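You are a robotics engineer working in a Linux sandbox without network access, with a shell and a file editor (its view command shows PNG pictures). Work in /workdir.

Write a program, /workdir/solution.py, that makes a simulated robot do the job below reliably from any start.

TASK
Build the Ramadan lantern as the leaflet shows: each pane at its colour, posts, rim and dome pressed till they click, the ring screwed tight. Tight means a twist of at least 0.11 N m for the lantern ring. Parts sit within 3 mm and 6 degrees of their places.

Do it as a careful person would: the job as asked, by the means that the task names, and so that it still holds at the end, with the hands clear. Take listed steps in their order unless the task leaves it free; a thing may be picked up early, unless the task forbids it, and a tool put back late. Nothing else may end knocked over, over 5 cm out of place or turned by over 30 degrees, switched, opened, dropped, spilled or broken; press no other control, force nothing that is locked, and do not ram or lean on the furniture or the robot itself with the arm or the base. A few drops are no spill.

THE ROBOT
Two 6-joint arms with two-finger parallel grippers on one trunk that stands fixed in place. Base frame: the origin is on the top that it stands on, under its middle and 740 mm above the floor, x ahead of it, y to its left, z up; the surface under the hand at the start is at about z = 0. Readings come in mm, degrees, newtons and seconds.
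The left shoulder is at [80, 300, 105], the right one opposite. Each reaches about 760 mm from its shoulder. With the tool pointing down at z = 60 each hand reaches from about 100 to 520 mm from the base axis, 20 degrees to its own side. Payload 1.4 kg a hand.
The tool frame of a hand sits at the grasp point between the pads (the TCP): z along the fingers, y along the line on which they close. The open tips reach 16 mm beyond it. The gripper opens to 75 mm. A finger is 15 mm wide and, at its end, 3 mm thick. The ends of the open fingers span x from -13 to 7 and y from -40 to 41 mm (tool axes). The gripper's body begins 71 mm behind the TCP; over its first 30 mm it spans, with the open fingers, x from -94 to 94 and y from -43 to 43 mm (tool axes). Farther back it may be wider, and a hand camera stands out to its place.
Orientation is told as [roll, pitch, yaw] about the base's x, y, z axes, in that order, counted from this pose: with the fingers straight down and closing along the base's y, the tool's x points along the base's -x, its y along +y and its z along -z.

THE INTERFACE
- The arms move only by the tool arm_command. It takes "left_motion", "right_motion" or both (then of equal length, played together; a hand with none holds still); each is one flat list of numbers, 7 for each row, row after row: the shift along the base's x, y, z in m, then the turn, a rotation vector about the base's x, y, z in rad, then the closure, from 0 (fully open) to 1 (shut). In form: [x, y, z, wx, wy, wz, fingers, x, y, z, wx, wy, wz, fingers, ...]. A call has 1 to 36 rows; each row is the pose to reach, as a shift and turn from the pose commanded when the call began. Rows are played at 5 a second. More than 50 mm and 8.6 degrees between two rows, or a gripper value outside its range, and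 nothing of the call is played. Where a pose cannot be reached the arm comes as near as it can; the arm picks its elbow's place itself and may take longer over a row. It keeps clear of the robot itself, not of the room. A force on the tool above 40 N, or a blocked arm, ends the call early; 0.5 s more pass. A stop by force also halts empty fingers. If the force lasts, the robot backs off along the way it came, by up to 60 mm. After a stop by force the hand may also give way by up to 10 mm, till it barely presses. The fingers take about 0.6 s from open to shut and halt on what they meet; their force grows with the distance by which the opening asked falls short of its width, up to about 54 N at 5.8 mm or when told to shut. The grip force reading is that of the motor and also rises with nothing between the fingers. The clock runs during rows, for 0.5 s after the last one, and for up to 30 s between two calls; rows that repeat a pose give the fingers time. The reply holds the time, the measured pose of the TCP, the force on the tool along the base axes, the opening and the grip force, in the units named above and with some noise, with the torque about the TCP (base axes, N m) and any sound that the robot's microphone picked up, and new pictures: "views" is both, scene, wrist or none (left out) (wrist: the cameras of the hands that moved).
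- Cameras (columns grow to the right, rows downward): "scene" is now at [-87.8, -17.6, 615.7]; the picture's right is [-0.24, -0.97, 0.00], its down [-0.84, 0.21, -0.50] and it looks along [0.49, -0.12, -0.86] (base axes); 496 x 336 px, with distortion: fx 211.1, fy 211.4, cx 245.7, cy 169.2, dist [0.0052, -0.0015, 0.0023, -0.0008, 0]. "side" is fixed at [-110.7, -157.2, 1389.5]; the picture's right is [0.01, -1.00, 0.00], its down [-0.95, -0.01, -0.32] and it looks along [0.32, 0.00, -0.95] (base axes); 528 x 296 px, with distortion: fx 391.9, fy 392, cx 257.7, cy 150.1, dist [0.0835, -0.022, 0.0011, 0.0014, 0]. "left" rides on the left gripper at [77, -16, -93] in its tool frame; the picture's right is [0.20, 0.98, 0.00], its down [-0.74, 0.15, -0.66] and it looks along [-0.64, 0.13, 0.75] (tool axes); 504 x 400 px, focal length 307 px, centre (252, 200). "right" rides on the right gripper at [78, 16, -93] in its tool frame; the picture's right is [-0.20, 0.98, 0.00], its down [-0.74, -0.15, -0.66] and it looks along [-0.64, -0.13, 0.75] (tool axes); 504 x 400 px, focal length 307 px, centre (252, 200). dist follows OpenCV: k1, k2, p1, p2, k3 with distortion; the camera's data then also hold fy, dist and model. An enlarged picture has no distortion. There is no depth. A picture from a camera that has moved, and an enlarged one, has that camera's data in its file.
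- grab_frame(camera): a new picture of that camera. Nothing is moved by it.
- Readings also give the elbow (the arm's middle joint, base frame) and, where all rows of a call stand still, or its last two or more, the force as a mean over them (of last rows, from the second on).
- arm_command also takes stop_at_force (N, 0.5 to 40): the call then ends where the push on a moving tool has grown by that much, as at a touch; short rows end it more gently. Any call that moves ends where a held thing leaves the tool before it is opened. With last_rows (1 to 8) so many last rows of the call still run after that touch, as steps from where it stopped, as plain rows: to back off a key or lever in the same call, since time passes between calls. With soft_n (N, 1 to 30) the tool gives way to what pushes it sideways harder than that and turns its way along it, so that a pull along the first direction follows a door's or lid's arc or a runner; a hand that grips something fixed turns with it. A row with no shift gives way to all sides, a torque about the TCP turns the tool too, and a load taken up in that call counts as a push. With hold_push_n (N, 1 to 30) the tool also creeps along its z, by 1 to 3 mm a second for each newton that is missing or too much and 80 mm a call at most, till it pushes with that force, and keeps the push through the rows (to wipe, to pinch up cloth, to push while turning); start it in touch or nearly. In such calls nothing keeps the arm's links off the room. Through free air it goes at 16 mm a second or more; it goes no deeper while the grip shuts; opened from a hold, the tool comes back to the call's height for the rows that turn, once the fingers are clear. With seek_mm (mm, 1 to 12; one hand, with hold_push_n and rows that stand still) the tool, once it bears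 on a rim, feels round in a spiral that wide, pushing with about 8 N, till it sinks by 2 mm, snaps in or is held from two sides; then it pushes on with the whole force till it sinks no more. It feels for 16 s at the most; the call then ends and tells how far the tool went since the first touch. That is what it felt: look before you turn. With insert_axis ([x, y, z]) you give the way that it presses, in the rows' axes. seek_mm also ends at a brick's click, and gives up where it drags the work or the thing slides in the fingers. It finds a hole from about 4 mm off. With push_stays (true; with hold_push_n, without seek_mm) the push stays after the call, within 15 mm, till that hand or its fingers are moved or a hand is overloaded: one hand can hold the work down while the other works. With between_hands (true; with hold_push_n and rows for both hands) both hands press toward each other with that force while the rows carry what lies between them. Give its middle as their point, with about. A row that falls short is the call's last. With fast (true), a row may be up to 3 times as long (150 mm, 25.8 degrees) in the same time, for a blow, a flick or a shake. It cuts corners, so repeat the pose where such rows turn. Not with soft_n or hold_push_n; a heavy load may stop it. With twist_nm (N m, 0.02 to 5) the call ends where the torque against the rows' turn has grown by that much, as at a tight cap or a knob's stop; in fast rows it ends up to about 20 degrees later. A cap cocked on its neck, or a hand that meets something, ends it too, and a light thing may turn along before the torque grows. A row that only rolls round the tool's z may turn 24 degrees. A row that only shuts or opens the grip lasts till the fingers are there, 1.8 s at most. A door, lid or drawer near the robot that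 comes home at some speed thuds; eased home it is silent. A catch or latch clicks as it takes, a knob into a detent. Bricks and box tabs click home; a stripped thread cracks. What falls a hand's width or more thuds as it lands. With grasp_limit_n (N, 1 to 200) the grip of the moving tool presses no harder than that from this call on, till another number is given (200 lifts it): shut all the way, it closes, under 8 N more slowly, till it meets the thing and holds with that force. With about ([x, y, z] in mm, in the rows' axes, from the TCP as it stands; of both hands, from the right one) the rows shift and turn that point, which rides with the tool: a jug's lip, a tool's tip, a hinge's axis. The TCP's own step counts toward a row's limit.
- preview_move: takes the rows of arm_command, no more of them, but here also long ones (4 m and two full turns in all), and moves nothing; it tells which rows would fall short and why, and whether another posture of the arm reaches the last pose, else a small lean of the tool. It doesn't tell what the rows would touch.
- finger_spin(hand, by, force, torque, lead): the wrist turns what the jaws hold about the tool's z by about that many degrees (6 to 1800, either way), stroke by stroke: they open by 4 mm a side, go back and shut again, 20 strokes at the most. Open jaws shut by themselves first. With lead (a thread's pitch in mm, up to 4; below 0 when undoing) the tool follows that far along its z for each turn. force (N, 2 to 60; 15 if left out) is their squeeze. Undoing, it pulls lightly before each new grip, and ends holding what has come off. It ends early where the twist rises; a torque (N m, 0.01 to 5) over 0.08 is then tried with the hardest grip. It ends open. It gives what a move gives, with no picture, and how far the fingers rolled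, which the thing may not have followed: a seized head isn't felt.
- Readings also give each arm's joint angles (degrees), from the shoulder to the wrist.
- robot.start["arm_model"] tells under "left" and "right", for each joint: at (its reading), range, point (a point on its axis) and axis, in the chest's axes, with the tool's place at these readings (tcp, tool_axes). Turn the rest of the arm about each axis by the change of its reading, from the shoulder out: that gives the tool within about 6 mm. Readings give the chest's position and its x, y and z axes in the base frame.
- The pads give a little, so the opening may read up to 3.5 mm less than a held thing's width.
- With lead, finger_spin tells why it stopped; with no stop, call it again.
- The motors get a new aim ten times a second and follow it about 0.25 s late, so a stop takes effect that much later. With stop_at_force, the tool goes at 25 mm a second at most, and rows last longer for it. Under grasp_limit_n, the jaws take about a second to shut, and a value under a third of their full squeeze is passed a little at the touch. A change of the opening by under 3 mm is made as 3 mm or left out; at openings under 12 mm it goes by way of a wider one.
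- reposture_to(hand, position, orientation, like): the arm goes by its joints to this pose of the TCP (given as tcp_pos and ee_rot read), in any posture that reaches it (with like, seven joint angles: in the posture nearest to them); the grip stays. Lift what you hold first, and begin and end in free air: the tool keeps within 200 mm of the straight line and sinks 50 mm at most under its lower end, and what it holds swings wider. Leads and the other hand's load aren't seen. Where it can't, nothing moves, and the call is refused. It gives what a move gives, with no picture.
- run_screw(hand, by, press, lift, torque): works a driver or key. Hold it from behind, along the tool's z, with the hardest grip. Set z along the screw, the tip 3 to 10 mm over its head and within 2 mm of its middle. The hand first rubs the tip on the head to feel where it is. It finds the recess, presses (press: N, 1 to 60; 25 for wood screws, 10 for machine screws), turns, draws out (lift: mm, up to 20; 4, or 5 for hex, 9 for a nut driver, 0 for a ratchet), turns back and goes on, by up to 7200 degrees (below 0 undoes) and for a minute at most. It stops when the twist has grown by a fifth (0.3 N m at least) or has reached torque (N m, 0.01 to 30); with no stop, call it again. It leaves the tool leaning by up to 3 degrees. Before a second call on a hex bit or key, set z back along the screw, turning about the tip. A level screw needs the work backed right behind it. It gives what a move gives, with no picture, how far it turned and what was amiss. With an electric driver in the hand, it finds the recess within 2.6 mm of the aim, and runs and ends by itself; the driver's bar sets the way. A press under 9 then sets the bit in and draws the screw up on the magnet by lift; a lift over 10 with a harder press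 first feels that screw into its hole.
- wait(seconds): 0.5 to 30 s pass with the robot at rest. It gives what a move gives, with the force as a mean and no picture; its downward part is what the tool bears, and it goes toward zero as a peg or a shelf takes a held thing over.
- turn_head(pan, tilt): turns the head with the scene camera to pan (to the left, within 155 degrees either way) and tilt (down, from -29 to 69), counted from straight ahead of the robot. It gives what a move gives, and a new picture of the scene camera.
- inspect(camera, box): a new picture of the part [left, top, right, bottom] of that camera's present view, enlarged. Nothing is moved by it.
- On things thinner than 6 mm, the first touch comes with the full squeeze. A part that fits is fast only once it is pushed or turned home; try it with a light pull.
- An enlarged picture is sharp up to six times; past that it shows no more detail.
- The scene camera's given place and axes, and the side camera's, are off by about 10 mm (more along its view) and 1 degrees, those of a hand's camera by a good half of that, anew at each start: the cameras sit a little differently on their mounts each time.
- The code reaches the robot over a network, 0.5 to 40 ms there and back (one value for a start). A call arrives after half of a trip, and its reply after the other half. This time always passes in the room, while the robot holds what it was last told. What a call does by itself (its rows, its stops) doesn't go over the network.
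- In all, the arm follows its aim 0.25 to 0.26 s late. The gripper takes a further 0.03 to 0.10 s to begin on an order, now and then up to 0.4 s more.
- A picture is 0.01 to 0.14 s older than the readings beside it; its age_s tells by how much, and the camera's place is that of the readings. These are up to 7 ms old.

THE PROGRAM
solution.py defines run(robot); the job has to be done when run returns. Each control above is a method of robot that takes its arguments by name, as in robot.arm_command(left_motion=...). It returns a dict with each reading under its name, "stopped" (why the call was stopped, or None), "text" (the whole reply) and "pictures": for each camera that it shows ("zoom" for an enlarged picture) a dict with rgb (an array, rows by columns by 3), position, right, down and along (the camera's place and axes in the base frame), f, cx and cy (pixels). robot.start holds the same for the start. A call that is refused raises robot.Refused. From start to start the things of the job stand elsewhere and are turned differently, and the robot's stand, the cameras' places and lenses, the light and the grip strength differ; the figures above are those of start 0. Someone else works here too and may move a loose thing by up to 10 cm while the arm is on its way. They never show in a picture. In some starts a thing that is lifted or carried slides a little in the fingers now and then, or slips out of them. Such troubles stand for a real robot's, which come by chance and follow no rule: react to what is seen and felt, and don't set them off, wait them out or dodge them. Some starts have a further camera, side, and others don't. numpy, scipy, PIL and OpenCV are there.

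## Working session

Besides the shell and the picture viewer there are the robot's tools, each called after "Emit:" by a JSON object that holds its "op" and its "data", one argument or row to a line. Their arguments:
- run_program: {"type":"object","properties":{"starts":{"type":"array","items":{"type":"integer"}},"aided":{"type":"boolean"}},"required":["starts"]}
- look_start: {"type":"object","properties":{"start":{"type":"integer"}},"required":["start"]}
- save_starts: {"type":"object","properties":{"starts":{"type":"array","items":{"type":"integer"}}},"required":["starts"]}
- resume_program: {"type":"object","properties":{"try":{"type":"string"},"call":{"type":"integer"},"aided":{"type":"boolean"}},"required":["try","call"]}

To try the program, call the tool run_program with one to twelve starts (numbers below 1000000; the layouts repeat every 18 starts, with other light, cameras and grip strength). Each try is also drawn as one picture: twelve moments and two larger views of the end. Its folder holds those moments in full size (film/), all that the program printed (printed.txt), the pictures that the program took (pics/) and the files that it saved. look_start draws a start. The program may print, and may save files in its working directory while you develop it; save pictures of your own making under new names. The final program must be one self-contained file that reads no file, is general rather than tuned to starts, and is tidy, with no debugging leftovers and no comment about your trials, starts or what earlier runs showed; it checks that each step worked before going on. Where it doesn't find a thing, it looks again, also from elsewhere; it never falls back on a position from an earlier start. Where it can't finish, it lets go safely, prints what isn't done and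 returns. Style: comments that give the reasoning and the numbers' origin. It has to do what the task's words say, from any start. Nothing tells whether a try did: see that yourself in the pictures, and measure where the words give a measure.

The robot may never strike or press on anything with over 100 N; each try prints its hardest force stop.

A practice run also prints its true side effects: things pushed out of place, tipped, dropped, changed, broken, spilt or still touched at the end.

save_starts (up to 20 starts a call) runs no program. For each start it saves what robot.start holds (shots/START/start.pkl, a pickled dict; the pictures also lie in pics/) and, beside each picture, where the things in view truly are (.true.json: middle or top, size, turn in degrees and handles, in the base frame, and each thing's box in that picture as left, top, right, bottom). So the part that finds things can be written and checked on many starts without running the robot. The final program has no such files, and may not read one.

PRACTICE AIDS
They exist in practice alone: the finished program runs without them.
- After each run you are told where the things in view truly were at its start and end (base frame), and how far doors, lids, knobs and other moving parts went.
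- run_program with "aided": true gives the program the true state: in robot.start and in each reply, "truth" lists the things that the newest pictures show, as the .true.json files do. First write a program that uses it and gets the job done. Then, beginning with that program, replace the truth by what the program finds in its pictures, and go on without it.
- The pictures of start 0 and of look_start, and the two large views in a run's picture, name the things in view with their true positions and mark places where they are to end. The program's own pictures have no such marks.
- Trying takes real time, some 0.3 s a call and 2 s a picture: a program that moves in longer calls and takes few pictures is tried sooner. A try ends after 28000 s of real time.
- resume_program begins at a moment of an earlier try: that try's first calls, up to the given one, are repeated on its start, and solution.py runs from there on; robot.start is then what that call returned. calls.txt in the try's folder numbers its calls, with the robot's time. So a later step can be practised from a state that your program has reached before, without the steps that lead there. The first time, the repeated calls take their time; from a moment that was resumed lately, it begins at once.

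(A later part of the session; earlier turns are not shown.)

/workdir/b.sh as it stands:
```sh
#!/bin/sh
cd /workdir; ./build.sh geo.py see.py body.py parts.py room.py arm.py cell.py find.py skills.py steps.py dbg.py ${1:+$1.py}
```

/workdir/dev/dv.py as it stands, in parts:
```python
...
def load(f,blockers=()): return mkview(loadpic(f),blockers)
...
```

```bash
cd /workdir && cat dev/steps.py | tail -n +361
```

```text
    arm.fingers(0)
    try:
        if abs(arm.width - crown.hold.width) < 4:
            bear_down(arm, goal, cell.all_clicked)
            arm.relax(push=downward(arm, 2.5, FINGERTIPS))
    finally:
        arm.fingers(crown.hold.opening)
        arm.line(approach(arm.T, 35))
    if not cell.all_clicked():
        raise Trouble('a click has come undone')


def set_rim(cell, rim):
    """The rim is held at one side, so it is only laid on the pins with that grip."""
    arm, seat = fetch(cell, rim, 18)
    bring(arm, shifted(z=18) @ seat)
    for _ in pecks(arm, shifted(z=POST_PIN) @ seat):
        if press(arm, seat, (9,), apply(inv(arm.grip), (3, 0, 12))) or -3.5 < offset(arm, seat)[2] < 4.5:
            break
    let_go(arm, 12)
    confirm(arm if rim.clicked else press_collar(cell, rim), rim)


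def set_dome(cell, dome):
    arm, seat = fetch(cell, dome, 20)
    bring(arm, shifted(z=20) @ seat)
    any(press(arm, seat, (12, 20, 27, 34)) for _ in pecks(arm, shifted(z=COLLAR_TOP - RIM_PLATE) @ seat))
    leave(arm, 17)


def set_crown(cell, crown):
    arm, seat = fetch(cell, crown, 30)
    crown.model = crown_model(False)
    bring(arm, shifted(z=30) @ seat)
    any(lower(arm, seat, 2) for _ in pecks(arm, shifted(z=STUD_TOP - KNOB_TOP) @ seat))
    leave(arm, 16)


def turning_range(arm, ring, grasp, opening):
    """The middle and the width (degrees) of the widest range through which the arm can turn this grasp on the stud."""
    yaws = np.arange(0, 360, 5)
    poses = arm.cell.base.T @ shifted(z=5) @ ring.place @ rz(yaws) @ grasp
    ok = ease(arm, poses, opening, [ring]) + 0.03 * np.abs(ik(arm.hand, poses)[:, 5]) > 9
    runs = [np.cumprod(np.roll(ok, -k)).sum() for k in range(len(yaws))]
    return yaws[np.argmax(runs)] + 2.5 * (max(runs) - 1), 5.0 * (max(runs) - 1)


def set_ring(cell, ring):
    """Hold the ring by its nut, bear on the stud with it and turn till the thread has caught."""
    arm, _ = fetch(cell, ring, 15, shifted(z=5) @ rz(np.arange(0, 360, 10)))
    middle, width = turning_range(arm, ring, inv(arm.grip), arm.width)
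    note('range', middle, width)
    sweep = min(45, width)
    start = ring.place @ rz(middle + sweep / 2)
    entry = shifted(z=RING_ENTRY) @ start
    bring(arm, shifted(z=20) @ start)
    arm.fingers(0, gently=True)     # the thread has to be able to set the nut straight between the pads
    for _ in range(6):
        hover(arm, shifted(z=2.5) @ entry)
        arm.line(tool_for(arm, shifted(z=-3) @ entry), step=1.5, touching=True)
        arm.line(tool_for(arm, shifted(z=-3) @ entry), step=0.5, push=downward(arm, 3), touching=True)
        measure(arm, ring)
        off = offset(arm, start)
        note('on stud', off, arm.force)
        if norm(off[:2]) < 4:       # the turning also rubs it toward the middle, where it drops over the stud
            for turned in np.linspace(0, sweep, 5)[1:]:
                height = min(off[2], offset(arm, start)[2]) - 1
                way = [tool_for(arm, shifted(z=height) @ start @ rz(-a)) for a in (turned - sweep / 8, turned)]
                arm.line(*way, step=6, push=downward(arm, 3), touching=True)
            note('turned', offset(arm, start))
        arm.relax()
        before = offset(arm, start)[2]
        if cell.all_clicked():      # the arm is so soft here that a pull of 1.5 N lifts what is loose by over 5 mm
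            arm.line(shifted(z=2) @ arm.T, step=1, push=downward(arm, -1.5), touching=True)
        rise = offset(arm, start)[2] - before
        measure(arm, ring)
        off = offset(arm, start)
        note('pulled', rise, off, arm.force)
        arm.relax()
        if rise < 2.5 and norm(off[:2]) < 2.5 and off[2] < RING_ENTRY - 0.5:
            ring.seat = shifted(z=RING_ENTRY - 3) @ start @ rz(off[5])
            return leave(arm, 30)       # wide enough to pass the loop
        arm.line(shifted(z=max(RING_ENTRY + 5 - off[2], 1)) @ arm.T, step=3)
    raise Trouble("the ring's thread does not catch")


def tighten(cell, ring):
    """Screw the ring down in quarter turns, taking its loop by the faces and by the edges in turn.

    A hard grip lets every jolt of the arm through to the dome's click, so it is kept for the last 3 mm."""
    def tool(yaw):
        return cell.base.T @ shifted(z=height) @ ring.place @ rz(yaw) @ grasp

    def sweep(first, last, **options):
        arm.line(*[tool(yaw) for yaw in np.linspace(first, last, int(abs(first - last) / 8) + 2)[1:]], rest=0, **options)

    def hand_yaw():
        return end + wrap(heading((inv(cell.base.T @ ring.place) @ arm.T @ inv(grasp))[:, 0]) - end)

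    def twist():
        return arm.torque[2] + np.cross(arm.T[:3, 3] - ring.T[:3, 3], arm.force)[2] / 1000

    def creep():
        """Go on in small steps. Of the reading, 0.06 N m are friction and 0.03 noise; it rises by a good 0.01 N m a
        degree once the ring is seated. So 3 degrees past a steady 0.22 N m, the twist is about 0.2 N m."""
        first, readings = hand_yaw(), [0, 0]
        for yaw in np.arange(first - 1.5, max(first - 30, end - 4), -1.5):
            arm.line(tool(yaw), step=3, touching=True)
            readings.append(twist())
            steady = np.median(readings[-3:])
            note('creep', yaw, hand_yaw(), twist(), arm.width)
            if arm.width < arm.held_width - 0.5:        # the loop is working its way out of the pads
                return steady >= 0.19
            if steady >= 0.22:
                arm.line(tool(yaw - 3), step=3, touching=True)
                note('final', hand_yaw(), twist(), arm.width)
                return True
        return False

    # The loop's edges belong in the middle of the pads; for its faces the pads have to lie on its near arc.
    grasp, _ = grasps = [held_at((0, 0, RING_LOOP), 60, pad) for pad in ((0, 0, 10), (-1.5, 0, 7))]
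    arm = max(cell.arms.values(), key=lambda arm: turning_range(arm, ring, grasp, 60)[1])
    end = turning_range(arm, ring, grasp, 60)[0] - 50
    note('range', arm.hand, turning_range(arm, ring, grasp, 60))
    seat = inv(ring.place) @ ring.seat
    height, yaw = seat[2, 3], heading(seat[:, 0])
    arm.closure = 1 - 60 / FULL_OPENING
    arm.travel(approach(tool(end + 45), 40))
    for stroke in range(48):        # the thread has under 7 turns of 1 mm
        if stroke % 3 == 0:
            found = measure(arm, ring, 0 if stroke else 4)
            if not found.good(0.4):
                ring.holder = None
                raise Trouble('the ring is not seen on its stud')
            seat = inv(cell.base.T @ ring.place) @ found.T
            # Each picture tells the height to 1.5 mm only, but the thread tells exactly how it changes.
            height, yaw = height + (seat[2, 3] - height) / min(2 + stroke / 3, 5), heading(seat[:, 0])
        begin = end + 8 + (yaw - end - 8) % 90
        grasp, low = grasps[round((begin - yaw) / 90) % 2], height < 3
        if stroke:
            sweep(hand_yaw(), begin, step=14)
        else:
            arm.line(approach(tool(begin), 40), tool(begin))
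        arm.settle(tool(begin), (0, 0, 10), 2.5, 1)
        arm.fingers(0, gently=not low)
        note('stroke', stroke, height, yaw, begin - end, arm.width, apply(arm.T, (0, 0, 10)) - apply(tool(begin), (0, 0, 10)))
        ring.holder = None
        arm.hold(ring, inv(arm.T) @ cell.base.T @ shifted(z=height) @ ring.place @ rz(yaw))
        try:
            if not (2 < arm.width < 8 or 33 < arm.width < 39):
                raise Trouble('the fingers missed the ring')
            try:
                sweep(begin, end, step=7 if low else 14, touching=True, twist_nm=0.12,
                      push=downward(arm, 1.5 if height > 5 else 0))
                resists = twist() >= 0.15
            except Stopped:
                resists = True
            note('   end', hand_yaw() - end, twist(), arm.force, arm.width, resists)
            ring.tight = resists and low and creep()
            if arm.push.any():
                arm.relax(1)
        finally:
            turned = begin - hand_yaw()
            height, yaw, arm.held = height - turned / 360, yaw - turned, None
            cell.set_in(ring, cell.base, shifted(z=height) @ ring.place @ rz(yaw))
            arm.fingers(60)
        if ring.tight or not cell.all_clicked():
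            break
    with contextlib.suppress(Trouble):
        sweep(hand_yaw(), end + 45, step=14)
        arm.line(approach(arm.T, 40))
    if not cell.all_clicked():
        raise Trouble('a click has come undone')
    if not ring.tight:
        raise Trouble('the ring does not get tight')


# ---------------------------------------------------------------- the job

class Part(Thing):
    """A part of the lantern: its place on the base, the step that sets it there, and how it is taken.

    The spare holds are only for moving it on the table. A part that can fall over has a hold across it for that
    case, and then its last rest is the lying one."""

    def __init__(self, name, model, turns, place, step, hold, spare=(), across=None, clicks=False, rests=(np.eye(4),)):
        super().__init__(name, model, turns=turns, rests=rests)
        self.place, self.step, self.hold, self.spare, self.across, self.clicks = place, step, hold, list(spare), across, clicks
        self.spins, self.tight = step is set_ring, False
        self.poor_giver = None      # the arm that has failed to pass it to the other one
        if step is set_pane:        # a pane is the same either way up
            self.alike = np.vstack([self.alike, shifted(z=PANE_HEIGHT) @ ry(180) @ self.alike])

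    @property
    def fallen(self):
        return self.across is not None and abs(self.T[2, 2]) < 0.5


def make_parts():
    """All parts in the leaflet's order. The more upright the hand, the stiffer the arm, hence the cost of a tilt."""
    def hold(poses, tilts, *sizes):
        tilts = np.array(tilts, float)
        return Hold(poses(tilts), 0.4 * np.abs(tilts), *sizes)

    def lying(height, width, thickness, leans, yaw=0):
        """The holds from above on a lying part, near its foot. With these leans the other hand has room at its top."""
        def across(leans, rolls):
            depths = thickness / 2 - 0.8 - 5.8 * np.abs(np.sin(np.radians(leans)))      # the fingertips are 11.6 mm wide
            poses = rz(yaw) @ shifted(depths) @ held_at((0, 0, height), 90 + leans, (1.2, 0, TIP)) @ rz(rolls)[:, None]
            return Hold(poses, 0.4 * np.abs(leans), width + 14, width, 2.0)

        return {'across': across(np.array(leans), [0]), 'spare': [across(np.arange(-24, 25, 12), [0, 180])]}

    rim_foot = BASE_TOP + POST_HEIGHT
    crown_foot = rim_foot + RIM_PLATE + KNOB_TOP
    # Close to a wall there is room for the gripper's body only if the hand leans sideways.
    leans, tilts = np.meshgrid((0, -10, 10, -15, 15, -20, 20, -25, 25), np.arange(0, 51, 10))
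    candle = Hold(shifted(z=47) @ rx(leans) @ held_at((0, 0, 0), tilts), 0.3 * tilts + 0.5 * np.abs(leans), 33, 22)
    pane = hold(lambda t: held_at((0, 0, PANE_HEIGHT - 12), t), (15, 20, 25, 30, 35, 40, 50), 22, 4)
    # A post is taken by its pin. From above the hand's camera tells its height badly; beyond 25 degrees it may lose its foot.
    tilts = np.array([15, 20, 25, 30, 35, 42, 50])
    post = Hold(on_axis(POST_HEIGHT, tilts, 2.8), 8 + 0.4 * abs(tilts - 20) + np.maximum(tilts - 25, 0), 9, 4.6, 2.0)
    rim = hold(lambda t: np.array([held_at((0, side * COLLAR_OUT, RIM_PLATE + 1.5), t, (7, 0, TIP)) for side in (1, -1)]),
               (10, 20, 30, 40), 16, 2.5)       # by a wall of its collar
    dome = hold(lambda t: rz([0, 20, 40])[:, None] @ on_axis(63, t), (25, 30, 35, 40, 45), 44, 23.8)       # by its knob
    crown = hold(lambda t: on_axis(2.5, t), (30, 35, 40, 45), 54, 34)
    nut = hold(lambda t: rz(90) @ held_at((0, 0, 6), 90 - t, (2.5, 0, 12.5)), (0, 5, 10, 15, 20), 36, 22.4)
    return [
        Part('candle', CANDLE, 24, shifted(z=WELL_FLOOR), set_candle, candle, rests=[np.eye(4), ry(90)],
             **lying(11, 22, 22, (0, -12, 12))),
        *[Part('pane', pane_model('glass'), 2, None, set_pane, pane, rests=[rx(-90)], **lying(15, 42, 4, (12, 18), 90))
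          for _ in range(6)],
        *[Part('post', POST, 24, rz(60 * k) @ shifted(PIN_OUT, 0, BASE_TOP), set_post, post,
               clicks=True, rests=[np.eye(4), ry(90)], **lying(32, 11, 11, (0, 12))) for k in range(6)],
        Part('rim', RIM, 6, shifted(z=rim_foot), set_rim, rim, clicks=True),
        Part('dome', dome_model(), 6, shifted(z=rim_foot + RIM_PLATE), set_dome, dome,
             [hold(lambda t: rz([0, 30])[:, None] @ on_axis(65, t), (-10, 0, 12), 44, 23.8)], clicks=True),
        Part('crown', crown_model(True), 24, shifted(z=crown_foot), set_crown, crown,
             [hold(lambda t: on_axis(3.5, t), (-10, 0, 15), 50, 34)]),
        # The ring lies on the edges of its nut and its loop, 12 degrees past the level.
        Part('ring', ring_model(), 2, shifted(z=crown_foot + CROWN_HEIGHT), set_ring, nut,
             [hold(lambda t: shifted(z=6) @ rx(102) @ rz([90, -90])[:, None] @ held_at((0, 0, 0), t, (1, 0, 11)),
                   (-15, 0, 15, 30), 36, 22.4)], rests=[rx(-102)])]


def survey_room(cell, base):
    """Find the walls and the base, and the errors of the arms and cameras by that and by things far from it."""
    if not cell.marks:
        cell.lens['scene'] = cell.call('turn_head', pan=next(cell.pans), tilt=52)['pictures']['scene']
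    views = head_views(cell)
    find_room(cell, views, cell.leaflet, 8.0)
    locate(cell, base, views)
    calibrate(cell, base, 4)
    views = head_views(cell)
    find_room(cell, views, cell.leaflet, 15.0)
    for thing in cell.racks + [part for part in cell.parts if part.step is set_dome]:
        cell.park()
        if pick_out(cell, thing, views, thing.rests[:1]):
            calibrate(cell, thing, 2)


def survey_table(cell, base):
    """Find all the rest, and which pane belongs in which slot."""
    views = head_views(cell)
    find_room(cell, views, cell.leaflet, 2.0)
    for thing in cell.racks + sorted((p for p in cell.parts if p.holder is None), key=lambda p: -p.radius):
        locate(cell, thing, views)
    cell.park()
    marks = read_marks(cell)
    for pane, slot in zip(cell.parts_in(cell.racks[0]), match_panes(cell, cell.racks[0], marks)):
        pane.name, pane.model = marks[slot] + ' pane', pane_model(marks[slot])
        pane.place = rz(60 * slot + 30) @ shifted(SLOT_OUT, 0, WELL_FLOOR) @ rz(90)
    base.model, cell.floor = base_model(marks), 0.0


def set_part(cell, part):
    cell.fitting = part
    check_table(cell)
    if part.holder is not cell.base:
        part.step(cell, part)
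    if part.step in (set_crown, set_ring) and not cell.all_clicked():
        press_again(cell)
    if part.step is set_ring and not part.tight:
        tighten(cell, part)


def furnish(cell):
    cell.parts, cell.leaflet = make_parts(), Thing('leaflet', LEAFLET)
    cell.racks = [Thing('pane rack', PANE_RACK), Thing('post rack', POST_RACK)]
    cell.things += cell.parts + cell.racks + [cell.leaflet]
    for rack, step in zip(cell.racks, (set_pane, set_post)):
        for part, y in zip([p for p in cell.parts if p.step is step], RACK_PLACES):
            part.holder, part.seat = rack, shifted(0, y, RACK_FLOOR)


def in_order(cell):
    """The parts in the leaflet's order. Of panes and posts the far places come first, so that none hides the next one.

    The posts are taken from right to left: the one nearest the leaflet may need its rack pulled, by one of the others."""
    def nearness(place):
        return -norm(apply(cell.base.T, place[:3, 3]) - cell.left.shoulder)

    posts = cell.parts_in(cell.racks[1])
    for post, place in zip(sorted(posts, key=lambda p: p.T[1, 3]), sorted((p.place for p in posts), key=nearness)):
        post.place = place
    steps = [part.step for part in cell.parts]
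    return sorted(cell.parts, key=lambda p: (steps.index(p.step), nearness(p.place)))


def build(cell):
    for arm in cell.arms.values():      # the fingertips may begin just between the tops of the panes
        with contextlib.suppress(Trouble):
            arm.line(shifted(z=20) @ arm.T @ ry(-6))
    for step in (survey_room, survey_table, set_base):
        persist(cell, cell.base, step)
    for part in in_order(cell):
        persist(cell, part, set_part)


def clear_hands(cell):
    """Set down what is still held, and park the arms."""
    for _ in range(3):
        for arm in cell.arms.values():
            with contextlib.suppress(Trouble, ValueError):
                free_hands(cell)
                if arm.held:
                    set_aside(arm)
                arm.park()
```

```bash
cd /workdir && ./b.sh && tail -2 solution.py && cat tmp/many.sh && cat dev/room.py
```

```text
    if DBG['stop']: robot.turn_head(pan=150, tilt=-20)
def main(cell): build(cell)
#!/bin/bash
# many.sh "layouts" seed opts...
export OMP_NUM_THREADS=1 OPENBLAS_NUM_THREADS=1; cp /workdir/solution.py /workdir/tmp/sol_$$.py; export SOL=/workdir/tmp/sol_$$.py
L=$1; S=$2; shift 2
echo $L | tr ' ' '\n' | xargs -P 2 -I{} sh -c "timeout 900 python3 /workdir/dev/sim.py {} $S $* > /workdir/tmp/o_{}_$S.txt 2>&1"
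for l in $L; do echo "== $l"; uniq -c /workdir/tmp/o_${l}_$S.txt | tail -n 12 | cut -c5-200; done; rm $SOL
# ---------------------------------------------------------------- things, and keeping clear of them

class Trouble(Exception):
    """A step has not worked."""


class Stopped(Trouble):
    """A move has ended early."""


class Thing:
    """Something in the room: its model, its pose T (None while unknown) and how unsure that is (mm)."""

    def __init__(self, name, model, T=None, slack=0.0, turns=1, rests=(np.eye(4),)):
        self.name, self.model, self.T, self.slack = name, model, T, slack
        self.alike = rz(np.arange(turns) * 360.0 / turns)       # the turns that leave its shape the same
        self.round = turns > 6
        self.home = self.anchor = None      # its pose before the robot moved it, and the last one that was sure
        self.clicked, self.maybe_upset, self.taken_from = False, False, (None, None)
        self.holder = self.seat = None      # the rack or the base that it stands in, and its pose there
        self.points = np.vstack([q.points for q in self.lumps])
        self.middle = (self.points.min(0) + self.points.max(0)) / 2
        self.rests = [self.resting(T) for T in rests]       # the ways that it lies on the table, the usual one first

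    @property
    def lumps(self):
        return [q for q in self.model if q.normal is None]

    @property
    def radius(self):
        return np.linalg.norm(apply(self.rests[0], self.points)[:, :2], axis=1).max()

    def is_over(self, holder, seat):
        return holder is not None and seat is not None and norm((self.T - holder.T @ seat)[:2, 3]) < 25

    def resting(self, T):
        """Turned as in T, with its middle over the origin and its lowest point on the table."""
        points = apply(pose(T), self.points)
        return pose(T, -np.r_[(points.min(0) + points.max(0))[:2] / 2, points[:, 2].min()])

    def skin(self):
        """Points about 8 mm apart on its edges, which stand for it while it is carried."""
        ends = np.vstack([q.points[ConvexHull(q.points).simplices[:, :2]] for q in self.lumps])
        s = np.linspace(0, 1, 15)[:, None, None]
        points = (s * ends[:, 0] + (1 - s) * ends[:, 1]).reshape(-1, 3)
        return points[np.unique(np.round(points / 8), axis=0, return_index=True)[1]]

    def narrow(self, gaps, centres, radii):
        """Lower the gaps of these balls (centres 3 x n) where this thing is nearer than all before it."""
        local = self.T[:3, :3].T @ (centres - self.T[:3, 3:])
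        near = np.flatnonzero(box_gap(local, self.points) - radii - self.slack < gaps)
        if len(near):
            local = local[:, near]
            gaps[near] = np.minimum(gaps[near], np.min([q.gap(local) for q in self.lumps], 0) - radii[near] - self.slack)


def table_gaps(cell, spots, ignore=(), enough=110.0):
    """How far each of these spots of the table is from the nearest thing."""
    gaps = np.full(len(spots), enough)
    for thing in cell.obstacles():
        if thing not in ignore:
            thing.narrow(gaps, (spots + 4 * Z).T, np.zeros(len(spots)))
    return gaps


def arms_apart(arm, postures, enough=60.0, parked=False):
    """For each posture, the least gap (mm) to the other arm, as that stands or once it is parked.

    The robot itself keeps its arms up to 25 mm farther apart than these balls would, but lets the fingers meet."""
    centres, radii = arm_balls(arm.hand, postures, arm.width, arm.load())
    gaps = np.full(centres.shape[:2], enough)
    extra = 25 if arm.other.station is PARKED else np.clip(2 * radii, 6, 25)
    radii = np.broadcast_to(radii * 1.15 + arm.slack + extra, gaps.shape)
    others, sizes = arm.other.balls(arm.other.station if parked else arm.other.joints)
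    cloud = np.r_[others - sizes[:, None], others + sizes[:, None]]
    near = box_gap(centres.reshape(-1, 3).T, cloud).reshape(gaps.shape) - radii < enough
    if near.any():
        gaps[near] = np.minimum((cdist(others, centres[near]) - sizes[:, None]).min(0) - radii[near], enough)
    return gaps.min(1)


def clearance(arm, postures, opening=None, ignore=(), loaded=True, alone=False, enough=45.0):
    """For each posture, the least gap (mm) between this arm, with what it holds, and everything else.

    alone means that the other arm will have been parked by then."""
    centres, radii = arm_balls(arm.hand, postures, arm.width if opening is None else opening, arm.load() if loaded else None)
    count, hand = len(centres), slice(ARM_BALLS, None)
    gaps = np.full(centres.shape[:2], enough)
    # The robot itself refuses poses in which the hand folds too near its own shoulder. It lets the camera come nearer.
    keep_off = radii[hand] + np.r_[-12, np.full(len(radii) - ARM_BALLS - 1, 15)]
    for k in range(TRUNK_BALLS):
        apart = np.sqrt(np.sum((centres[:, hand] - centres[:, k, None]) ** 2, 2))
        gaps[:, hand] = np.minimum(gaps[:, hand], apart - keep_off - radii[k])
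    radii = radii * 1.15 + arm.slack        # the bigger a piece of the arm, the less exactly it is known
    radii[:ELBOW_BALLS] -= 0.7 * arm.slack      # but the errors of the joints add up only toward the hand
    radii[:len(LINK_BALLS[0])] = -1e3       # the shoulder stays where it is in any case
    # Where the thing to be taken is seen below the table, the arm's heights are off by that much.
    floor = min([arm.cell.floor] + [apply(t.T, t.points)[:, 2].min() for t in ignore if t.T is not None and t is not arm.held])
    gaps[:, hand] = np.minimum(gaps[:, hand], centres[:, hand, 2] - radii[hand] - floor)
    gaps, centres, radii = gaps.ravel(), centres.reshape(-1, 3).T.copy(), np.tile(radii, count)
    for thing in arm.cell.obstacles():
        if thing not in ignore:
            thing.narrow(gaps, centres, radii)
    return np.minimum(gaps.reshape(count, -1).min(1), arms_apart(arm, postures, enough, alone))


def stride(hand, postures):
    """Length of each step along these postures: that of the TCP, or of a point 300 mm from the turning axis."""
    T = fk(hand, postures)
    cos = (np.einsum('nij,nij->n', T[1:, :3, :3], T[:-1, :3, :3]) - 1) / 2
    return np.maximum(np.linalg.norm(np.diff(T[:, :3, 3], axis=0), axis=1), 300 * np.arccos(np.clip(cos, -1, 1)))


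def leg(hand, a, b, step):
    """Postures from a to b, about step mm apart, and how far along each lies."""
    length = stride(hand, np.linspace(a, b, 7)).sum()
    n = int(length / step) + 2
    return np.linspace(a, b, n), np.linspace(0, length, n)


def route(arm, goal, wanted=22.0):
    """Postures through which the arm gets to the goal, keeping the wanted gap (mm) except near its two ends.

    If the straight way in joint angles is blocked, the shortest way over a cloud of free postures is taken."""
    ends, scale = np.array([arm.joints, goal]), np.array([3, 3, 3, 2, 2, 1])
    room = np.minimum(clearance(arm, ends), wanted) - 1.5

    def blocked(a, b):
        postures, _ = leg(arm.hand, a, b, 10.0)
        away = np.abs(postures[:, None] - ends).max(2)
        return postures[clearance(arm, postures) <= np.minimum((room + 1.2 * away).min(1), wanted)]

    if not len(blocked(*ends)):
        return ends
    chance = np.random.default_rng(0)
    for count in (100, 400):
        near = fk(arm.hand, ends[np.arange(count) % 2])
        near[:, :3, 3] += chance.normal((-15, 0, 60), (35, 35, 45), (count, 3)) * chance.uniform(0.3, 1.5, (count, 1))
        between = ends[0] + chance.uniform(0, 1, (count, 1)) * (ends[1] - ends[0]) \
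            + chance.normal((0, -12, -5, -8, 0, 0), (15, 15, 15, 20, 12, 15), (count, 6))
        nodes = np.vstack([ik(arm.hand, near), between])
        nodes = nodes[arm.margin(nodes) > 3]
        nodes = np.vstack([ends, nodes[clearance(arm, nodes) > wanted + 3]])
        squares, known = cdist(nodes * scale, nodes * scale, 'sqeuclidean') + 1e-6, set()
        length = np.sqrt(squares) + 25
        for _ in range(count // 2):
            total, before = dijkstra(length, indices=0, return_predecessors=True)
            if np.isinf(total[1]):
                break
            way = [1]
            while way[0]:
                way.insert(0, before[way[0]])
            for i, j in zip(way, way[1:]):
                hits = [] if (i, j) in known else blocked(nodes[i], nodes[j])
                if len(hits):
                    # Other legs that pass close to the same posture are likely to be blocked too, so they count longer.
                    away = np.sum(((nodes - hits[len(hits) // 2]) * scale) ** 2, 1)
                    along = away[:, None] - away + squares
                    share = np.clip(along / (2 * squares), 0, 1)
                    length += 25 * np.exp((share * along - share ** 2 * squares - away[:, None]) / min(0.4 * away.min() + 1, 500))
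                    length[i, j] = length[j, i] = np.inf
                    break
                known.add((i, j))
            else:
                note('route', wanted, count, _, len(way))
                return nodes[way]
    if wanted > 8:
        return route(arm, goal, wanted / 2)
    raise Trouble('the %s arm finds no free way' % arm.hand)


def viewpoints(arm, target, distances, count=500, turns=70.0, tilts=(0, 55), alone=True):
    """Free postures in which this hand's camera has the target in the clear upper part of its picture."""
    chance = np.random.default_rng(1)
    toward = heading(target - arm.shoulder)
    T = rz(toward + chance.uniform(-turns, turns, count)) @ ry(-chance.uniform(*tilts, count)) \
        @ rx(chance.uniform(-0.3, 0.3, count) * turns) @ DOWN
    ahead = apply(arm.mount, chance.uniform(*distances, (count, 1)) * unit((0, -0.3, 1)))
    T[:, :3, 3] = target - np.einsum('nij,nj->ni', T[:, :3, :3], ahead)
    postures = ik(arm.hand, T)
    # Swung round by over 105 degrees, the arm folds up between its shoulder and the mast, where the robot cuts moves short.
    postures = postures[(arm.margin(postures) > 5) & (np.abs(postures[:, 0]) < 105)]
    room = clearance(arm, postures, alone=alone) if len(postures) else np.zeros(0)
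    return postures[room > np.clip(0.6 * room.max(initial=0), 2, 12)]
```

```bash
cd /workdir && cat final.py dev/head.py dev/main.py && python3 final.py && wc solution.py && ./b.sh
```

```text
import ast, re, sys, collections
src = ''.join(open('dev/%s.py' % n).read() for n in 'head geo see body parts room arm cell find skills steps main'.split())
lines = src.split('\n'); drop = set()
for node in ast.walk(ast.parse(src)):
    if isinstance(node, ast.Expr) and isinstance(node.value, ast.Call) and getattr(node.value.func, 'id', '') in ('note', 'save_state'):
        drop |= set(range(node.lineno - 1, node.end_lineno))
out = '\n'.join(l for k, l in enumerate(lines) if k not in drop and not l.endswith('# DBG')).rstrip('\n') + '\n'
out = re.sub(r'\n{4,}', '\n\n\n', out)
tree = ast.parse(out); assert 'DBG' not in out and 'note(' not in out
open(sys.argv[1] if len(sys.argv) > 1 else 'solution.py', 'w').write(out)
names = collections.Counter(n.id for n in ast.walk(tree) if isinstance(n, ast.Name) and isinstance(n.ctx, ast.Load))
attrs = collections.Counter(n.attr for n in ast.walk(tree) if isinstance(n, ast.Attribute) and isinstance(n.ctx, ast.Load))
for n in ast.walk(tree):
    if isinstance(n, (ast.FunctionDef, ast.ClassDef)) and not names[n.name] and not attrs[n.name] and n.name not in ('run', '__init__'): print('unused def', n.name)
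    if isinstance(n, ast.Attribute) and isinstance(n.ctx, ast.Store) and not attrs[n.attr]: print('unused attr', n.attr, n.lineno)
    if isinstance(n, ast.FunctionDef):
        loads = {m.id for m in ast.walk(n) if isinstance(m, ast.Name) and isinstance(m.ctx, ast.Load)}
        for m in ast.walk(n):
            name = m.id if isinstance(m, ast.Name) and isinstance(m.ctx, ast.Store) else m.arg if isinstance(m, ast.arg) else None
            if name and name not in loads and name not in ('_', 'self'): print('unused local', n.name, name, m.lineno)
for n in tree.body:
    for m in ast.walk(n) if isinstance(n, (ast.Assign, ast.Import, ast.ImportFrom)) else ():
        name = m.id if isinstance(m, ast.Name) and isinstance(m.ctx, ast.Store) else (m.asname or m.name) if isinstance(m, ast.alias) else None
        if name and not names[name]: print('unused global', name)
import builtins
defined = {n.id for n in ast.walk(tree) if isinstance(n, ast.Name) and isinstance(n.ctx, ast.Store)} | {n.arg for n in ast.walk(tree) if isinstance(n, ast.arg)} | {n.name for n in ast.walk(tree) if isinstance(n, (ast.FunctionDef, ast.ClassDef, ast.ExceptHandler))} | {m.asname or m.name for m in ast.walk(tree) if isinstance(m, ast.alias)} | set(dir(builtins))
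print('undefined', set(names) - defined)
print(len(out.split('\n')), 'lines; long:', [(k + 1, len(l)) for k, l in enumerate(out.split('\n')) if len(l) > 130])
"""Builds the Ramadan lantern in the leaflet's order: candle, panes, posts, rim, dome, crown and ring.

The arms are soft and their readings are off by millimetres, so nothing is placed by the readings alone:
  - The robot first measures its own errors, by looking at things on the table with all three cameras.
  - Each part is found by fitting its outline to pictures, and seen once more just before it is taken.
  - Over the lantern, the held part and the lantern are fitted in the same pictures. The part is rubbed into its
    opening and pressed till the microphone hears its click; then it is let go and seen to sit in its place.
  - A step that fails is begun again, once the part has been found anew.
"""
def run(robot):
    cell = Cell(robot)
    furnish(cell)
    try:
        build(cell)
        print('The lantern is built.')
    except Exception as trouble:
        missing = [part.name for part in cell.parts if part.holder is not cell.base]
        missing += ['the clicks'] * (not cell.all_clicked()) + ['tightening the ring'] * (not cell.parts[-1].tight)
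        print('Giving up: %s. Not done: %s.' % (trouble, ', '.join(missing)))
    finally:
        clear_hands(cell)
undefined set()
2614 lines; long: []
  2613  18022 133882 solution.py
```

```bash
cd /workdir && cat dev/find.py
```

```text
# ---------------------------------------------------------------- finding things on the table

WALL = [Piece(None, block((0, 400), (-1000, 1000), (0, 900)))]
TABLE_WIDTH = 1120.0        # between the side walls, as measured where the head saw both well
TABLE = block(np.arange(44, 560, 4), np.arange(-780, 720, 4), (0,))     # all that either arm can reach


class Pattern:
    """A thing in one of the ways that it rests on the table, for a search over all places and turns."""

    def __init__(self, model, rest, period):
        self.model = [Piece(q.colour, q.points, q.normal) for q in model if q.colour in MATERIALS.keys() - {'gap', 'bore'}]
        points = apply(rest, np.vstack([q.points for q in model]))
        self.rest, self.height, self.radius = rest, points[:, 2].max(), np.linalg.norm(points[:, :2], axis=1).max()
        self.blur = np.clip(self.radius / 24, 2.0, 10.0)
        self.yaws = np.linspace(0, period, math.ceil(np.radians(period) * self.radius / (2.5 * self.blur)), endpoint=False)

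    @functools.lru_cache(2000)
    def probes(self, slope, yaw):
        """Points just inside and outside its outline, and their colours, for an eye that looks along x and so far down."""
        eye = shifted(z=self.height / 2) @ ry(90 + slope) @ rz(-90) @ shifted(z=-600)
        scale = min(1.5, 140 / math.hypot(self.radius, self.height / 2))
        view = View({'rgb': np.zeros((8, 8, 3)), 'f': 600 * scale, 'cx': 160, 'cy': 160}, eye)
        view.h = view.w = 320
        T = rz(yaw) @ self.rest
        spots, n, colours = outline(view, self.model, T)
        some = np.linspace(0, len(spots) - 1, min(len(spots), 60)).astype(int)
        spots, out = apply(T, spots[some]), self.blur * n[some] @ view.R[:, :2].T
        return np.stack([spots - out, spots + 1.4 * out]), colours[some]

    def search(self, view, spots, blockers):
        """The best score (0 to 1) at each of these spots of the table, and the yaw that gives it."""
        scores, yaws = np.zeros((2, len(spots)))
        middle = spots + Z * self.height / 2
        shown = np.flatnonzero(view.inside(view.project(middle)) & (view.depth(middle) > 80))
        if not len(shown):
            return scores, yaws
        k = view.f / np.median(view.depth(middle[shown]))
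        free = 1 - view.mask([apply(T, q.points) for model, T in view.blockers + blockers for q in model], k).astype(np.float32)
        free[[0, -1]] = free[:, [0, -1]] = 0
        around = cv2.blur(view.map(self.model[0].colour) * free, (int(1.5 * min(self.radius, 60) * k) + 1,) * 2)
        shown = shown[sample(around, view.project(middle[shown])) > 0.1]
        ray = middle[shown] - view.o
        bearing = np.degrees(np.arctan2(ray[:, 1], ray[:, 0]))
        slopes = 12 * np.round(np.degrees(np.arctan2(-ray[:, 2], np.hypot(*ray.T[:2]))) / 12)
        maps = {c: np.dstack([cv2.GaussianBlur(view.map(c), (0, 0), 0.6 * self.blur * k), free])
                for c in {q.colour for q in self.model}}
        for slope in np.unique(slopes):
            group, bearings = shown[slopes == slope], bearing[slopes == slope]
            frames = (inv(view.T) @ shifted(*spots[group].T) @ rz(bearings))[:, :3].astype(np.float32)
            for yaw in self.yaws:
                points, colours = self.probes(slope, yaw)
                total, seen = 0, np.full(len(group), 0.25 * len(colours) + 1)      # so a mostly hidden thing scores low
                for c in set(colours):
                    d = frames[:, :, :3] @ points[:, colours == c].reshape(-1, 3).T.astype(np.float32) + frames[:, :, 3:]
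                    uv = np.stack([view.c[i] + view.f * d[:, i] / np.maximum(d[:, 2], 1) for i in (0, 1)], -1)
                    inner, outer = np.split(sample(maps[c], uv), 2, axis=1)
                    weight = inner[..., 1] * outer[..., 1]
                    total = total + np.sum(weight * np.clip(inner[..., 0] - outer[..., 0], -0.3, 1), 1)
                    seen = seen + weight.sum(1)
                better = total / seen > scores[group]
                scores[group[better]], yaws[group[better]] = (total / seen)[better], (bearings + yaw)[better]
        return scores, yaws


def candidates(cell, thing, views, rests, count=3):
    """The poses on the table at which the thing matches these views best, with their scores, best first."""
    found, own = [], [thing] + cell.parts_in(thing)
    for rest in rests:
        symmetric = thing in cell.parts and abs(rest[2, 2]) > 0.99
        pattern = Pattern(cell.whole(thing), rest, 360 / len(thing.alike) if symmetric else 360)
        spots = TABLE[np.all(TABLE[:, :2] % (4 if pattern.blur < 4 else 8) < 4, 1)]
        spots = spots[table_gaps(cell, spots, own, 1.0) > -4]
        scores, yaws = np.array([pattern.search(view, spots, others(cell, *own)) for view in views]).transpose(1, 0, 2)
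        yaws, scores = yaws[scores.argmax(0), np.arange(len(spots))], scores.max(0)
        for _ in range(count):
            k = np.argmax(scores)
            found.append((scores[k], shifted(*spots[k]) @ rz(yaws[k]) @ rest))
            scores[np.linalg.norm(spots - spots[k], axis=1) < max(25, 0.6 * pattern.radius)] = 0
    return [(score, T) for score, T in sorted(found, key=lambda f: -f[0])[:count] if score > 0.12]


def others(cell, *things):
    """What may stand in the way of a look at these things."""
    return [(t.model, t.T) for t in cell.things if t.T is not None and t not in things and t.lumps[0].colour]


def glance(cell, camera, thing, guess=None, search=12.0, shift=(10, 10, 2), tilt=(0.7, 0.7, 10), reaches=(3,), grey=None):
    """Fit a thing, with all that stands in it, to a new picture enlarged to where it is thought to be."""
    guess = thing.T if guess is None else guess
    model, blockers = cell.whole(thing), others(cell, thing, *cell.parts_in(thing))
    view = cell.look(camera, apply(guess, np.vstack([q.points for q in model])), search + 6, grey=grey)
    tilt = tilt * np.array([1, 1, 0.01 if thing.round and abs(guess[2, 2]) > 0.9 else 1])
    # The long sides of a loose post fit wherever it is taken to end, so several places along it are tried.
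    stands = thing.holder or guess[2, 2] > 0.9 and guess[2, 3] < 15
    slides = (0, -8, 8, -16, 16, -24, 24) if thing.model is POST and not stands else (0,)
    found = max((fit([view], model, guess @ shifted(z=slide), shift, tilt, search, pose(p=guess[:3, 3]), blockers, reach)
                 for reach in reaches for slide in slides), key=lambda body: body.count)
    found.view = view
    note('see', camera, thing.name, found.T, sixes(inv(guess) @ found.T), found.share, found.count, view=view, items=[(model, found.T)], blockers=blockers)
    return found


def turn_round(thing, found):
    """A lying post or candle fits its outline either way round; but from its top a pin or wick stands out, dark in blue light.

    If that shows on 3 mm more at what was taken for the foot, the thing's pose is turned end for end. Tells whether it was."""
    def spike(T):
        axis = apply(T, block((0,), (0,), top + np.arange(-8, 9)))
        across = np.array([-3.5, -1, -0.5, 0, 0.5, 1, 3.5])[:, None] * unit(np.cross(T[:3, 2], axis[0] - view.o))
        uv = view.project(axis[:, None] + across)
        blue = np.log(sample(view.rgb, uv)[..., 2] + 3.0)
        dip, bare = blue[:, [0, -1]].min(1) - blue[:, 1:-1].min(1), sample(view.map('pale'), uv[:, [0, -1]]).prod(1)
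        return np.sum(ramp(dip, 0.1, 0.3) * bare * view.inside(uv[:, 3]) * ~hidden(view.o, axis, view.blockers))

    view, top = found.view, thing.points[:, 2].max()
    flip = shifted(z=top) @ rx(180)
    wrong = thing.round and abs(found.T[2, 2]) < 0.5 and spike(found.T @ flip) > spike(found.T) + 3
    if wrong:
        note('turned round', thing.name)
        thing.T = thing.T @ flip
    return wrong


def see(arm, thing, **doubt):
    """Look at a thing with this hand's camera and, if it is about where it was, put its pose right."""
    found = glance(arm.cell, arm.hand, thing, **doubt)
    if found.good(0.45):
        arm.cell.put(thing, found.T)
        thing.slack = 0.0
        if turn_round(thing, found):
            raise Trouble('the %s lies the other way round' % thing.name)
    return found.good(0.45)


def turn_to(arm, target, distances, ignore=()):
    """Go to the nearest posture that gives this hand's camera a clear look at the target, from above and aslant."""
    choices = viewpoints(arm, target, distances, turns=45, tilts=(0, 35))
    if len(choices):
        choices = choices[np.argsort(np.linalg.norm(choices - arm.joints, axis=1))[:25]]
        blockers = others(arm.cell, *ignore)
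        covered = [hidden(eye, target + circle(12, 0, 6), blockers).sum() for eye in arm.camera(choices)[:, :3, 3]]
        arm.travel(choices[np.argmin(covered)])
    return len(choices) > 0


def look_over(arm, thing):
    """Go and see a thing as a whole before the hand comes near it."""
    near, own = 170 + thing.radius, [thing] + arm.cell.parts_in(thing)
    return not turn_to(arm, apply(thing.T, thing.middle), (near, near + 90), own) or see(arm, thing, search=20)


def head_views(cell):
    """The whole table in eight enlarged pictures."""
    cell.park()
    return [cell.look('scene', block(x, (y - 200, y + 200), (0, 100)), 0)
            for x in ((70, 330), (300, 560)) for y in (-510, -170, 170, 510)]


def hand_views(cell, near):
    """Pictures from the hands of what lies behind things for the head, beginning near this point."""
    for spot in sorted(block((190, 430), (-520, -290, -60, 170, 380), (20,)), key=lambda p: norm(p - near)):
        for arm in sorted(cell.arms.values(), key=lambda arm: abs(norm(spot - arm.shoulder) - 330)):
            if not arm.held and turn_to(arm, spot, (260, 380)):
                yield [cell.look(arm.hand)]
                break


def pick_out(cell, thing, views, rests, count=20, grey=None):
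    """Check the likeliest places in a closer picture each, and note the thing at the one that fits best."""
    best = (0, None, None)
    for score, guess in candidates(cell, thing, views, rests):
        if score < best[0]:
            break
        found = glance(cell, views[0].name, thing, guess, 8, 12, (1.5, 1.5, 10), np.arange(4, 5 + thing.radius / 25, 4), grey)
        note('candidate', thing.name, score, found.share, found.count)
        if found.good(0.5, count) and not found.one_sided and score * found.share ** 2 > best[0]:
            # The fit was free to leave the table, since the camera's place is unsure; the line of sight leads back to it.
            eye, seen, meant = found.view.o, apply(found.T, thing.middle), apply(guess, thing.middle)
            spot = eye + (seen - eye) * (meant - eye)[2] / (seen - eye)[2]
            if table_gaps(cell, spot[None] * (1, 1, 0), [thing] + cell.parts_in(thing))[0] > -4:      # else it is a wall's foot
                best = (score * found.share ** 2, shifted(*spot) @ rz(np.degrees(found.x[5])) @ shifted(*-meant) @ guess, found)
    if best[1] is not None:
        cell.put(thing, best[1])
        thing.slack = 3.0
        turn_round(thing, best[2])
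    return best[1] is not None


def locate(cell, thing, views=None):
    """Search the table for a thing: with the head, and then with the hands' cameras.

    Meanwhile the hands keep clear of where it stood, since it may only be hidden."""
    before, last = thing.T, TABLE.mean(0) if thing.T is None else thing.T[:3, 3]
    if last[2] > 15 and not thing.is_over(cell.base, thing.seat):       # it has fallen from there
        thing.T = None
    thing.holder, rests = None, thing.rests if thing.maybe_upset else thing.rests[:1]
    floor, cell.floor = cell.floor, 100.0       # it may stand anywhere, so the hands keep above it
    try:
        if not pick_out(cell, thing, views or head_views(cell), rests) \
                and not any(pick_out(cell, thing, views, rests) for views in hand_views(cell, last)):
            thing.maybe_upset = True
            raise Trouble('the %s is nowhere to be seen' % thing.name)
    finally:
        cell.floor = floor
    if before is not None and thing not in cell.parts and thing.T[:2, 0] @ before[:2, 0] < 0:
        cell.put(thing, thing.T @ rz(180))      # the base and the racks look much the same after half a turn


def find_wall(views, facing_yaw, offsets):
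    """How well the wall in about this direction shows, and its pose: it is where the table's grey meets the walls' colour."""
    yaws = facing_yaw + np.arange(-5, 5.1, 1.0)     # the robot does not stand quite square to the table
    scores = np.zeros((len(yaws), len(offsets)))
    for (k, yaw), view in itertools.product(enumerate(yaws), views):
        line = apply(rz(yaw), block(offsets, (0,), (0,))[:, None] + np.arange(-800, 800, 12)[:, None] * Y)
        table, wall, beyond = (sample(view.map(colour), view.project(line + apply(rz(yaw), d * X)))
                               for colour, d in (('table', -4), ('wall', 4), ('wall', 16)))
        scores[k] += np.sum(table * np.minimum(wall, beyond) * view.inside(view.project(line)) * (line[..., 0] > 0), 1)
    k, j = np.unravel_index(np.argmax(scores), scores.shape)
    note('wall', yaws[k], offsets[j], scores.max())
    # The shade at the wall's foot makes it seem about 4 mm farther off than it is.
    return scores.max(), rz(yaws[k]) @ shifted(offsets[j] - 4)


def find_room(cell, views, leaflet, slack):
    """Note the three walls, the leaflet's stand, which is taken to be solid behind the sheet, and the room's rear.

    There a cabinet and a door frame stand at the table's edge, 200 mm behind the robot, in reach of the elbows."""
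    cell.walls, whole = [], cell.look('scene')
    if not pick_out(cell, leaflet, [whole], leaflet.rests, 80, whole.grey):     # only the exact grey tells paper from wall
        raise Trouble('the leaflet is not seen')
    _, front = find_wall(views, 0, np.arange(400, 850, 2.0))
    # The farther side wall is at the very edge of the head's picture, if in it at all; the table's width tells where it is.
    _, side = max((find_wall(views, way, np.arange(330, 850, 2.0)) for way in (90, -90)), key=lambda wall: wall[0])
    far_side, rear = side @ rz(180) @ shifted(TABLE_WIDTH), rz(180) @ shifted(170)
    cell.walls = [Thing('stand', [Piece(None, np.vstack([leaflet.points, leaflet.points + 150 * X]))], leaflet.T),
                  *[Thing('wall', WALL, T) for T in (rear, front, side, far_side)]]
    for wall in cell.walls:
        wall.slack = slack


def colour_scores(view, points, blockers=()):
    """How well those of the points that are in sight match each of the panes' colours."""
    points = points[~hidden(view.o, points, view.blockers + list(blockers))]
    return [sample(view.map(colour), view.project(points)).sum() / (len(points) + 1) for colour in COLOURS]


def read_marks(cell):
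    """The colour of the mark at each of the base's six slots."""
    base, mark = glance(cell, 'scene', cell.base), block((55.5, 57, 58.5), np.arange(-12, 13, 4), (BASE_TOP,))
    scores = np.array([colour_scores(base.view, apply(base.T @ rz(60 * k + 30), mark)) for k in range(6)])
    note('marks', scores.max(1), scores.argmax(1), np.sort(scores, 1)[:, 1])
    if scores.max(1).min() < 0.3:
        raise Trouble("the base's colour marks cannot be read")
    return [COLOURS[k] for k in scores.argmax(1)]


def match_panes(cell, rack, marks):
    """For each pane in the rack, the slot whose mark it matches; done for all together, so that each slot gets one."""
    panes = cell.parts_in(rack)
    view = cell.look('scene', apply(rack.T, np.vstack([q.points for q in cell.whole(rack)])))
    face = block(np.arange(-17, 18, 4), (0,), np.arange(30, 99, 4))
    scores = np.array([colour_scores(view, apply(pane.T, face), others(cell, pane)) for pane in panes])
    _, slots = linear_sum_assignment(-scores[:, [COLOURS.index(colour) for colour in marks]])
    note('panes', scores.max(1), scores.argmax(1), np.sort(scores, 1)[:, 1], slots)
    if any(COLOURS[k] != marks[slot] for k, slot in zip(scores.argmax(1), slots)):
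        raise Trouble("the panes' colours do not match the base's marks")
    return slots
```

```bash
cd /workdir && time tmp/many.sh "17 3" 3 stop=candle; grep -h -i "wall" simruns/*/log.txt 2>/dev/null | tail -12 | cut -c1-200
```

```text
== 17
  1 ENOUGH
  1 real 51 sim 230 calls 159 arm 5 pics 6
  1 RESULT 17 3 in base: 0 snapped 0 twist None
== 3
  1 ENOUGH
  1 real 48 sim 206 calls 140 arm 3 pics 6
  1 RESULT 3 3 in base: 0 snapped 0 twist None
c54 wall [1 0 0.] 546.00 59.22966 
c54 wall [0 1 0.] 422.00 111.0 
c54 wall [-0 -1 -0.] 680.00 44.348286 
c15 wall 0.00 532.00 52.47 
c15 wall 91.00 418.00 86.75 
c15 wall -90.00 660.00 28.50 
c47 wall 0.00 544.00 49.99 
c47 wall 90.00 424.00 85.83 
c47 wall -89.00 684.00 28.21 
c93 wall 0.00 546.00 48.33 
c93 wall 90.00 424.00 85.98 
c93 wall -89.00 684.00 28.37 
real	0m51.710s
user	1m38.094s
sys	0m0.751s
```

```bash
cd /workdir && for d in runs/057_* runs/053_*; do echo -n "$d: "; grep -h " wall " $d/log.txt | grep -v "\[" | tail -2 | awk '{printf "%s %s (%s) | ", $3,$4,$5; s+=$4} END {print s-8}'; done
```

```text
runs/057_start1046: 92.00 422.00 (70.04) | -89.00 704.00 (14.96) | 1118
runs/057_start1048: 92.00 430.00 (53.87) | -88.00 702.00 (21.08) | 1124
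runs/057_start1050: 90.00 428.00 (60.73) | -95.00 364.00 (3.96) | 784
runs/057_start1051: 91.00 420.00 (68.95) | -89.00 710.00 (19.11) | 1122
runs/057_start1052: 90.00 482.00 (55.43) | -91.00 648.00 (10.77) | 1122
runs/057_start1053: 87.00 432.00 (65.22) | -93.00 702.00 (14.88) | 1126
runs/057_start1054: 91.00 476.00 (57.18) | -89.00 656.00 (21.73) | 1124
runs/057_start1055: 91.00 426.00 (59.73) | -90.00 700.00 (9.51) | 1118
runs/057_start1056: 90.00 478.00 (57.23) | -90.00 652.00 (14.13) | 1122
runs/057_start1057: 91.00 472.00 (56.77) | -91.00 648.00 (16.07) | 1112
runs/057_start1058: 89.00 424.00 (67.72) | -93.00 692.00 (8.74) | 1108
runs/057_start1059: 91.00 472.00 (59.84) | -89.00 658.00 (21.53) | 1122
runs/053_start1028: 92.00 424.00 (61.53) | -89.00 704.00 (9.43) | 1120
runs/053_start1037: 92.00 420.00 (59.70) | -89.00 708.00 (13.13) | 1120
runs/053_start1038: 90.00 480.00 (59.27) | -90.00 650.00 (10.09) | 1122
runs/053_start1039: 90.00 478.00 (57.28) | -89.00 656.00 (16.17) | 1126
runs/053_start1040: 89.00 424.00 (70.06) | -92.00 704.00 (12.06) | 1120
runs/053_start1041: 92.00 468.00 (60.47) | -95.00 638.00 (9.25) | 1098
runs/053_start1042: 90.00 422.00 (61.23) | -92.00 698.00 (8.03) | 1112
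runs/053_start1043: 91.00 426.00 (66.06) | -90.00 696.00 (9.09) | 1114
runs/053_start1044: 90.00 426.00 (66.95) | -91.00 702.00 (19.07) | 1120
runs/053_start1045: 90.00 428.00 (65.78) | -90.00 704.00 (18.18) | 1124
runs/053_start1047: 85.00 704.00 (7.36) | -89.00 502.00 (49.40) | 1198
runs/053_start1049: 89.00 428.00 (66.50) | -92.00 700.00 (19.13) | 1120
```

```bash
cd /workdir && ls shots/3/pics shots/3; python3 - <<'E'
import json,glob
for f in glob.glob('shots/3/pics/*scene*.true.json'):
    d=json.load(open(f))
    for t in d if isinstance(d,list) else d.get('things',d):
        print(t.get('name'), t.get('middle') or t.get('top'))
E
```

```text
shots/3:
pics
start.pkl

shots/3/pics:
000_left.json
000_left.png
000_left.true.json
000_right.json
000_right.png
000_right.true.json
000_scene.json
000_scene.png
000_scene.true.json
000_side.json
000_side.png
000_side.true.json
lantern base None
lantern candle None
red pane None
green pane None
blue pane None
red pane None
green pane None
blue pane None
lantern crown None
lantern post None
lantern post None
lantern post None
lantern post None
lantern post None
lantern post None
lantern rim None
```

View /workdir/shots/3/pics/000_side.png

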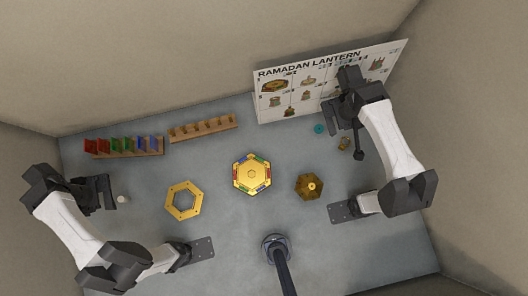

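```bash
cd /workdir && grep -h " wall " runs/0[45]*_start*/log.txt /dev/null | wc -l; for d in runs/0[45]*_start*; do s=${d##*start}; if [ $((s % 18)) = 3 ]; then echo -n "$d: "; grep -h " wall " $d/log.txt | grep -v "\[" | awk '{printf "%s %s (%s) | ", $3,$4,$5} END {print ""}'; fi; done; head -c 600 shots/3/pics/000_side.true.json; cat shots/3/pics/000_side.json
```

```text
789
runs/043_start1011: -2.00 536.00 (26.06) | 94.00 710.00 (6.07) | -92.00 486.00 (46.34) | 0.00 552.00 (31.30) | 85.00 724.00 (7.56) | -90.00 496.00 (49.74) | 1.00 548.00 (28.87) | 85.00 716.00 (6.66) | -89.00 502.00 (49.46) | 
runs/044_start1029: -1.00 544.00 (34.57) | 86.00 678.00 (5.47) | -90.00 490.00 (49.88) | 0.00 552.00 (28.40) | 91.00 672.00 (5.43) | -90.00 494.00 (51.77) | 1.00 548.00 (29.31) | 92.00 660.00 (6.15) | -90.00 496.00 (50.61) | 
runs/053_start1047: -1.00 562.00 (32.58) | 85.00 708.00 (7.22) | -92.00 486.00 (50.43) | 0.00 552.00 (29.49) | 85.00 720.00 (6.81) | -90.00 494.00 (50.20) | 1.00 548.00 (29.24) | 85.00 704.00 (7.36) | -89.00 502.00 (49.40) | 
{"time_s": 0.0, "things": [{"name": "lantern base", "centre": [257.0, 16.0, 19.0], "size": [154.0, 133.0, 38.0], "yaw": 168.0, "tilt": 0, "foot_top_z": [0.0, 38.0], "box": [232, 153, 271, 197]}, {"name": "lantern candle", "centre": [284.0, 441.0, 29.0], "size": [22.0, 22.0, 58.0], "yaw": 124.0, "tilt": 0, "foot_top_z": [0.0, 58.0], "box": [117, 195, 131, 203]}, {"name": "red pane", "centre": [471.0, 497.0, 56.0], "size": [42.0, 4.0, 102.0], "yaw": -11.0, "tilt": 2, "foot_top_z": [5.0, 107.0], "box": [83, 138, 98, 155]}, {"name": "green pane", "centre": [456.0, 419.0, 56.0], "size": [42.0, 4.0,{"position": [171.9, 26.5, 1126.4], "right": [-0.2445, -0.9697, 0.0], "down": [-0.9586, 0.2417, -0.1504], "along": [0.1458, -0.0368, -0.9886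], "f": 323.0, "cx": 257.7, "cy": 150.1, "fy": 323.2, "dist": [0.0835, -0.022, 0.0011, 0.0014, 0], "model": "radial", "age_s": 0.077}
```

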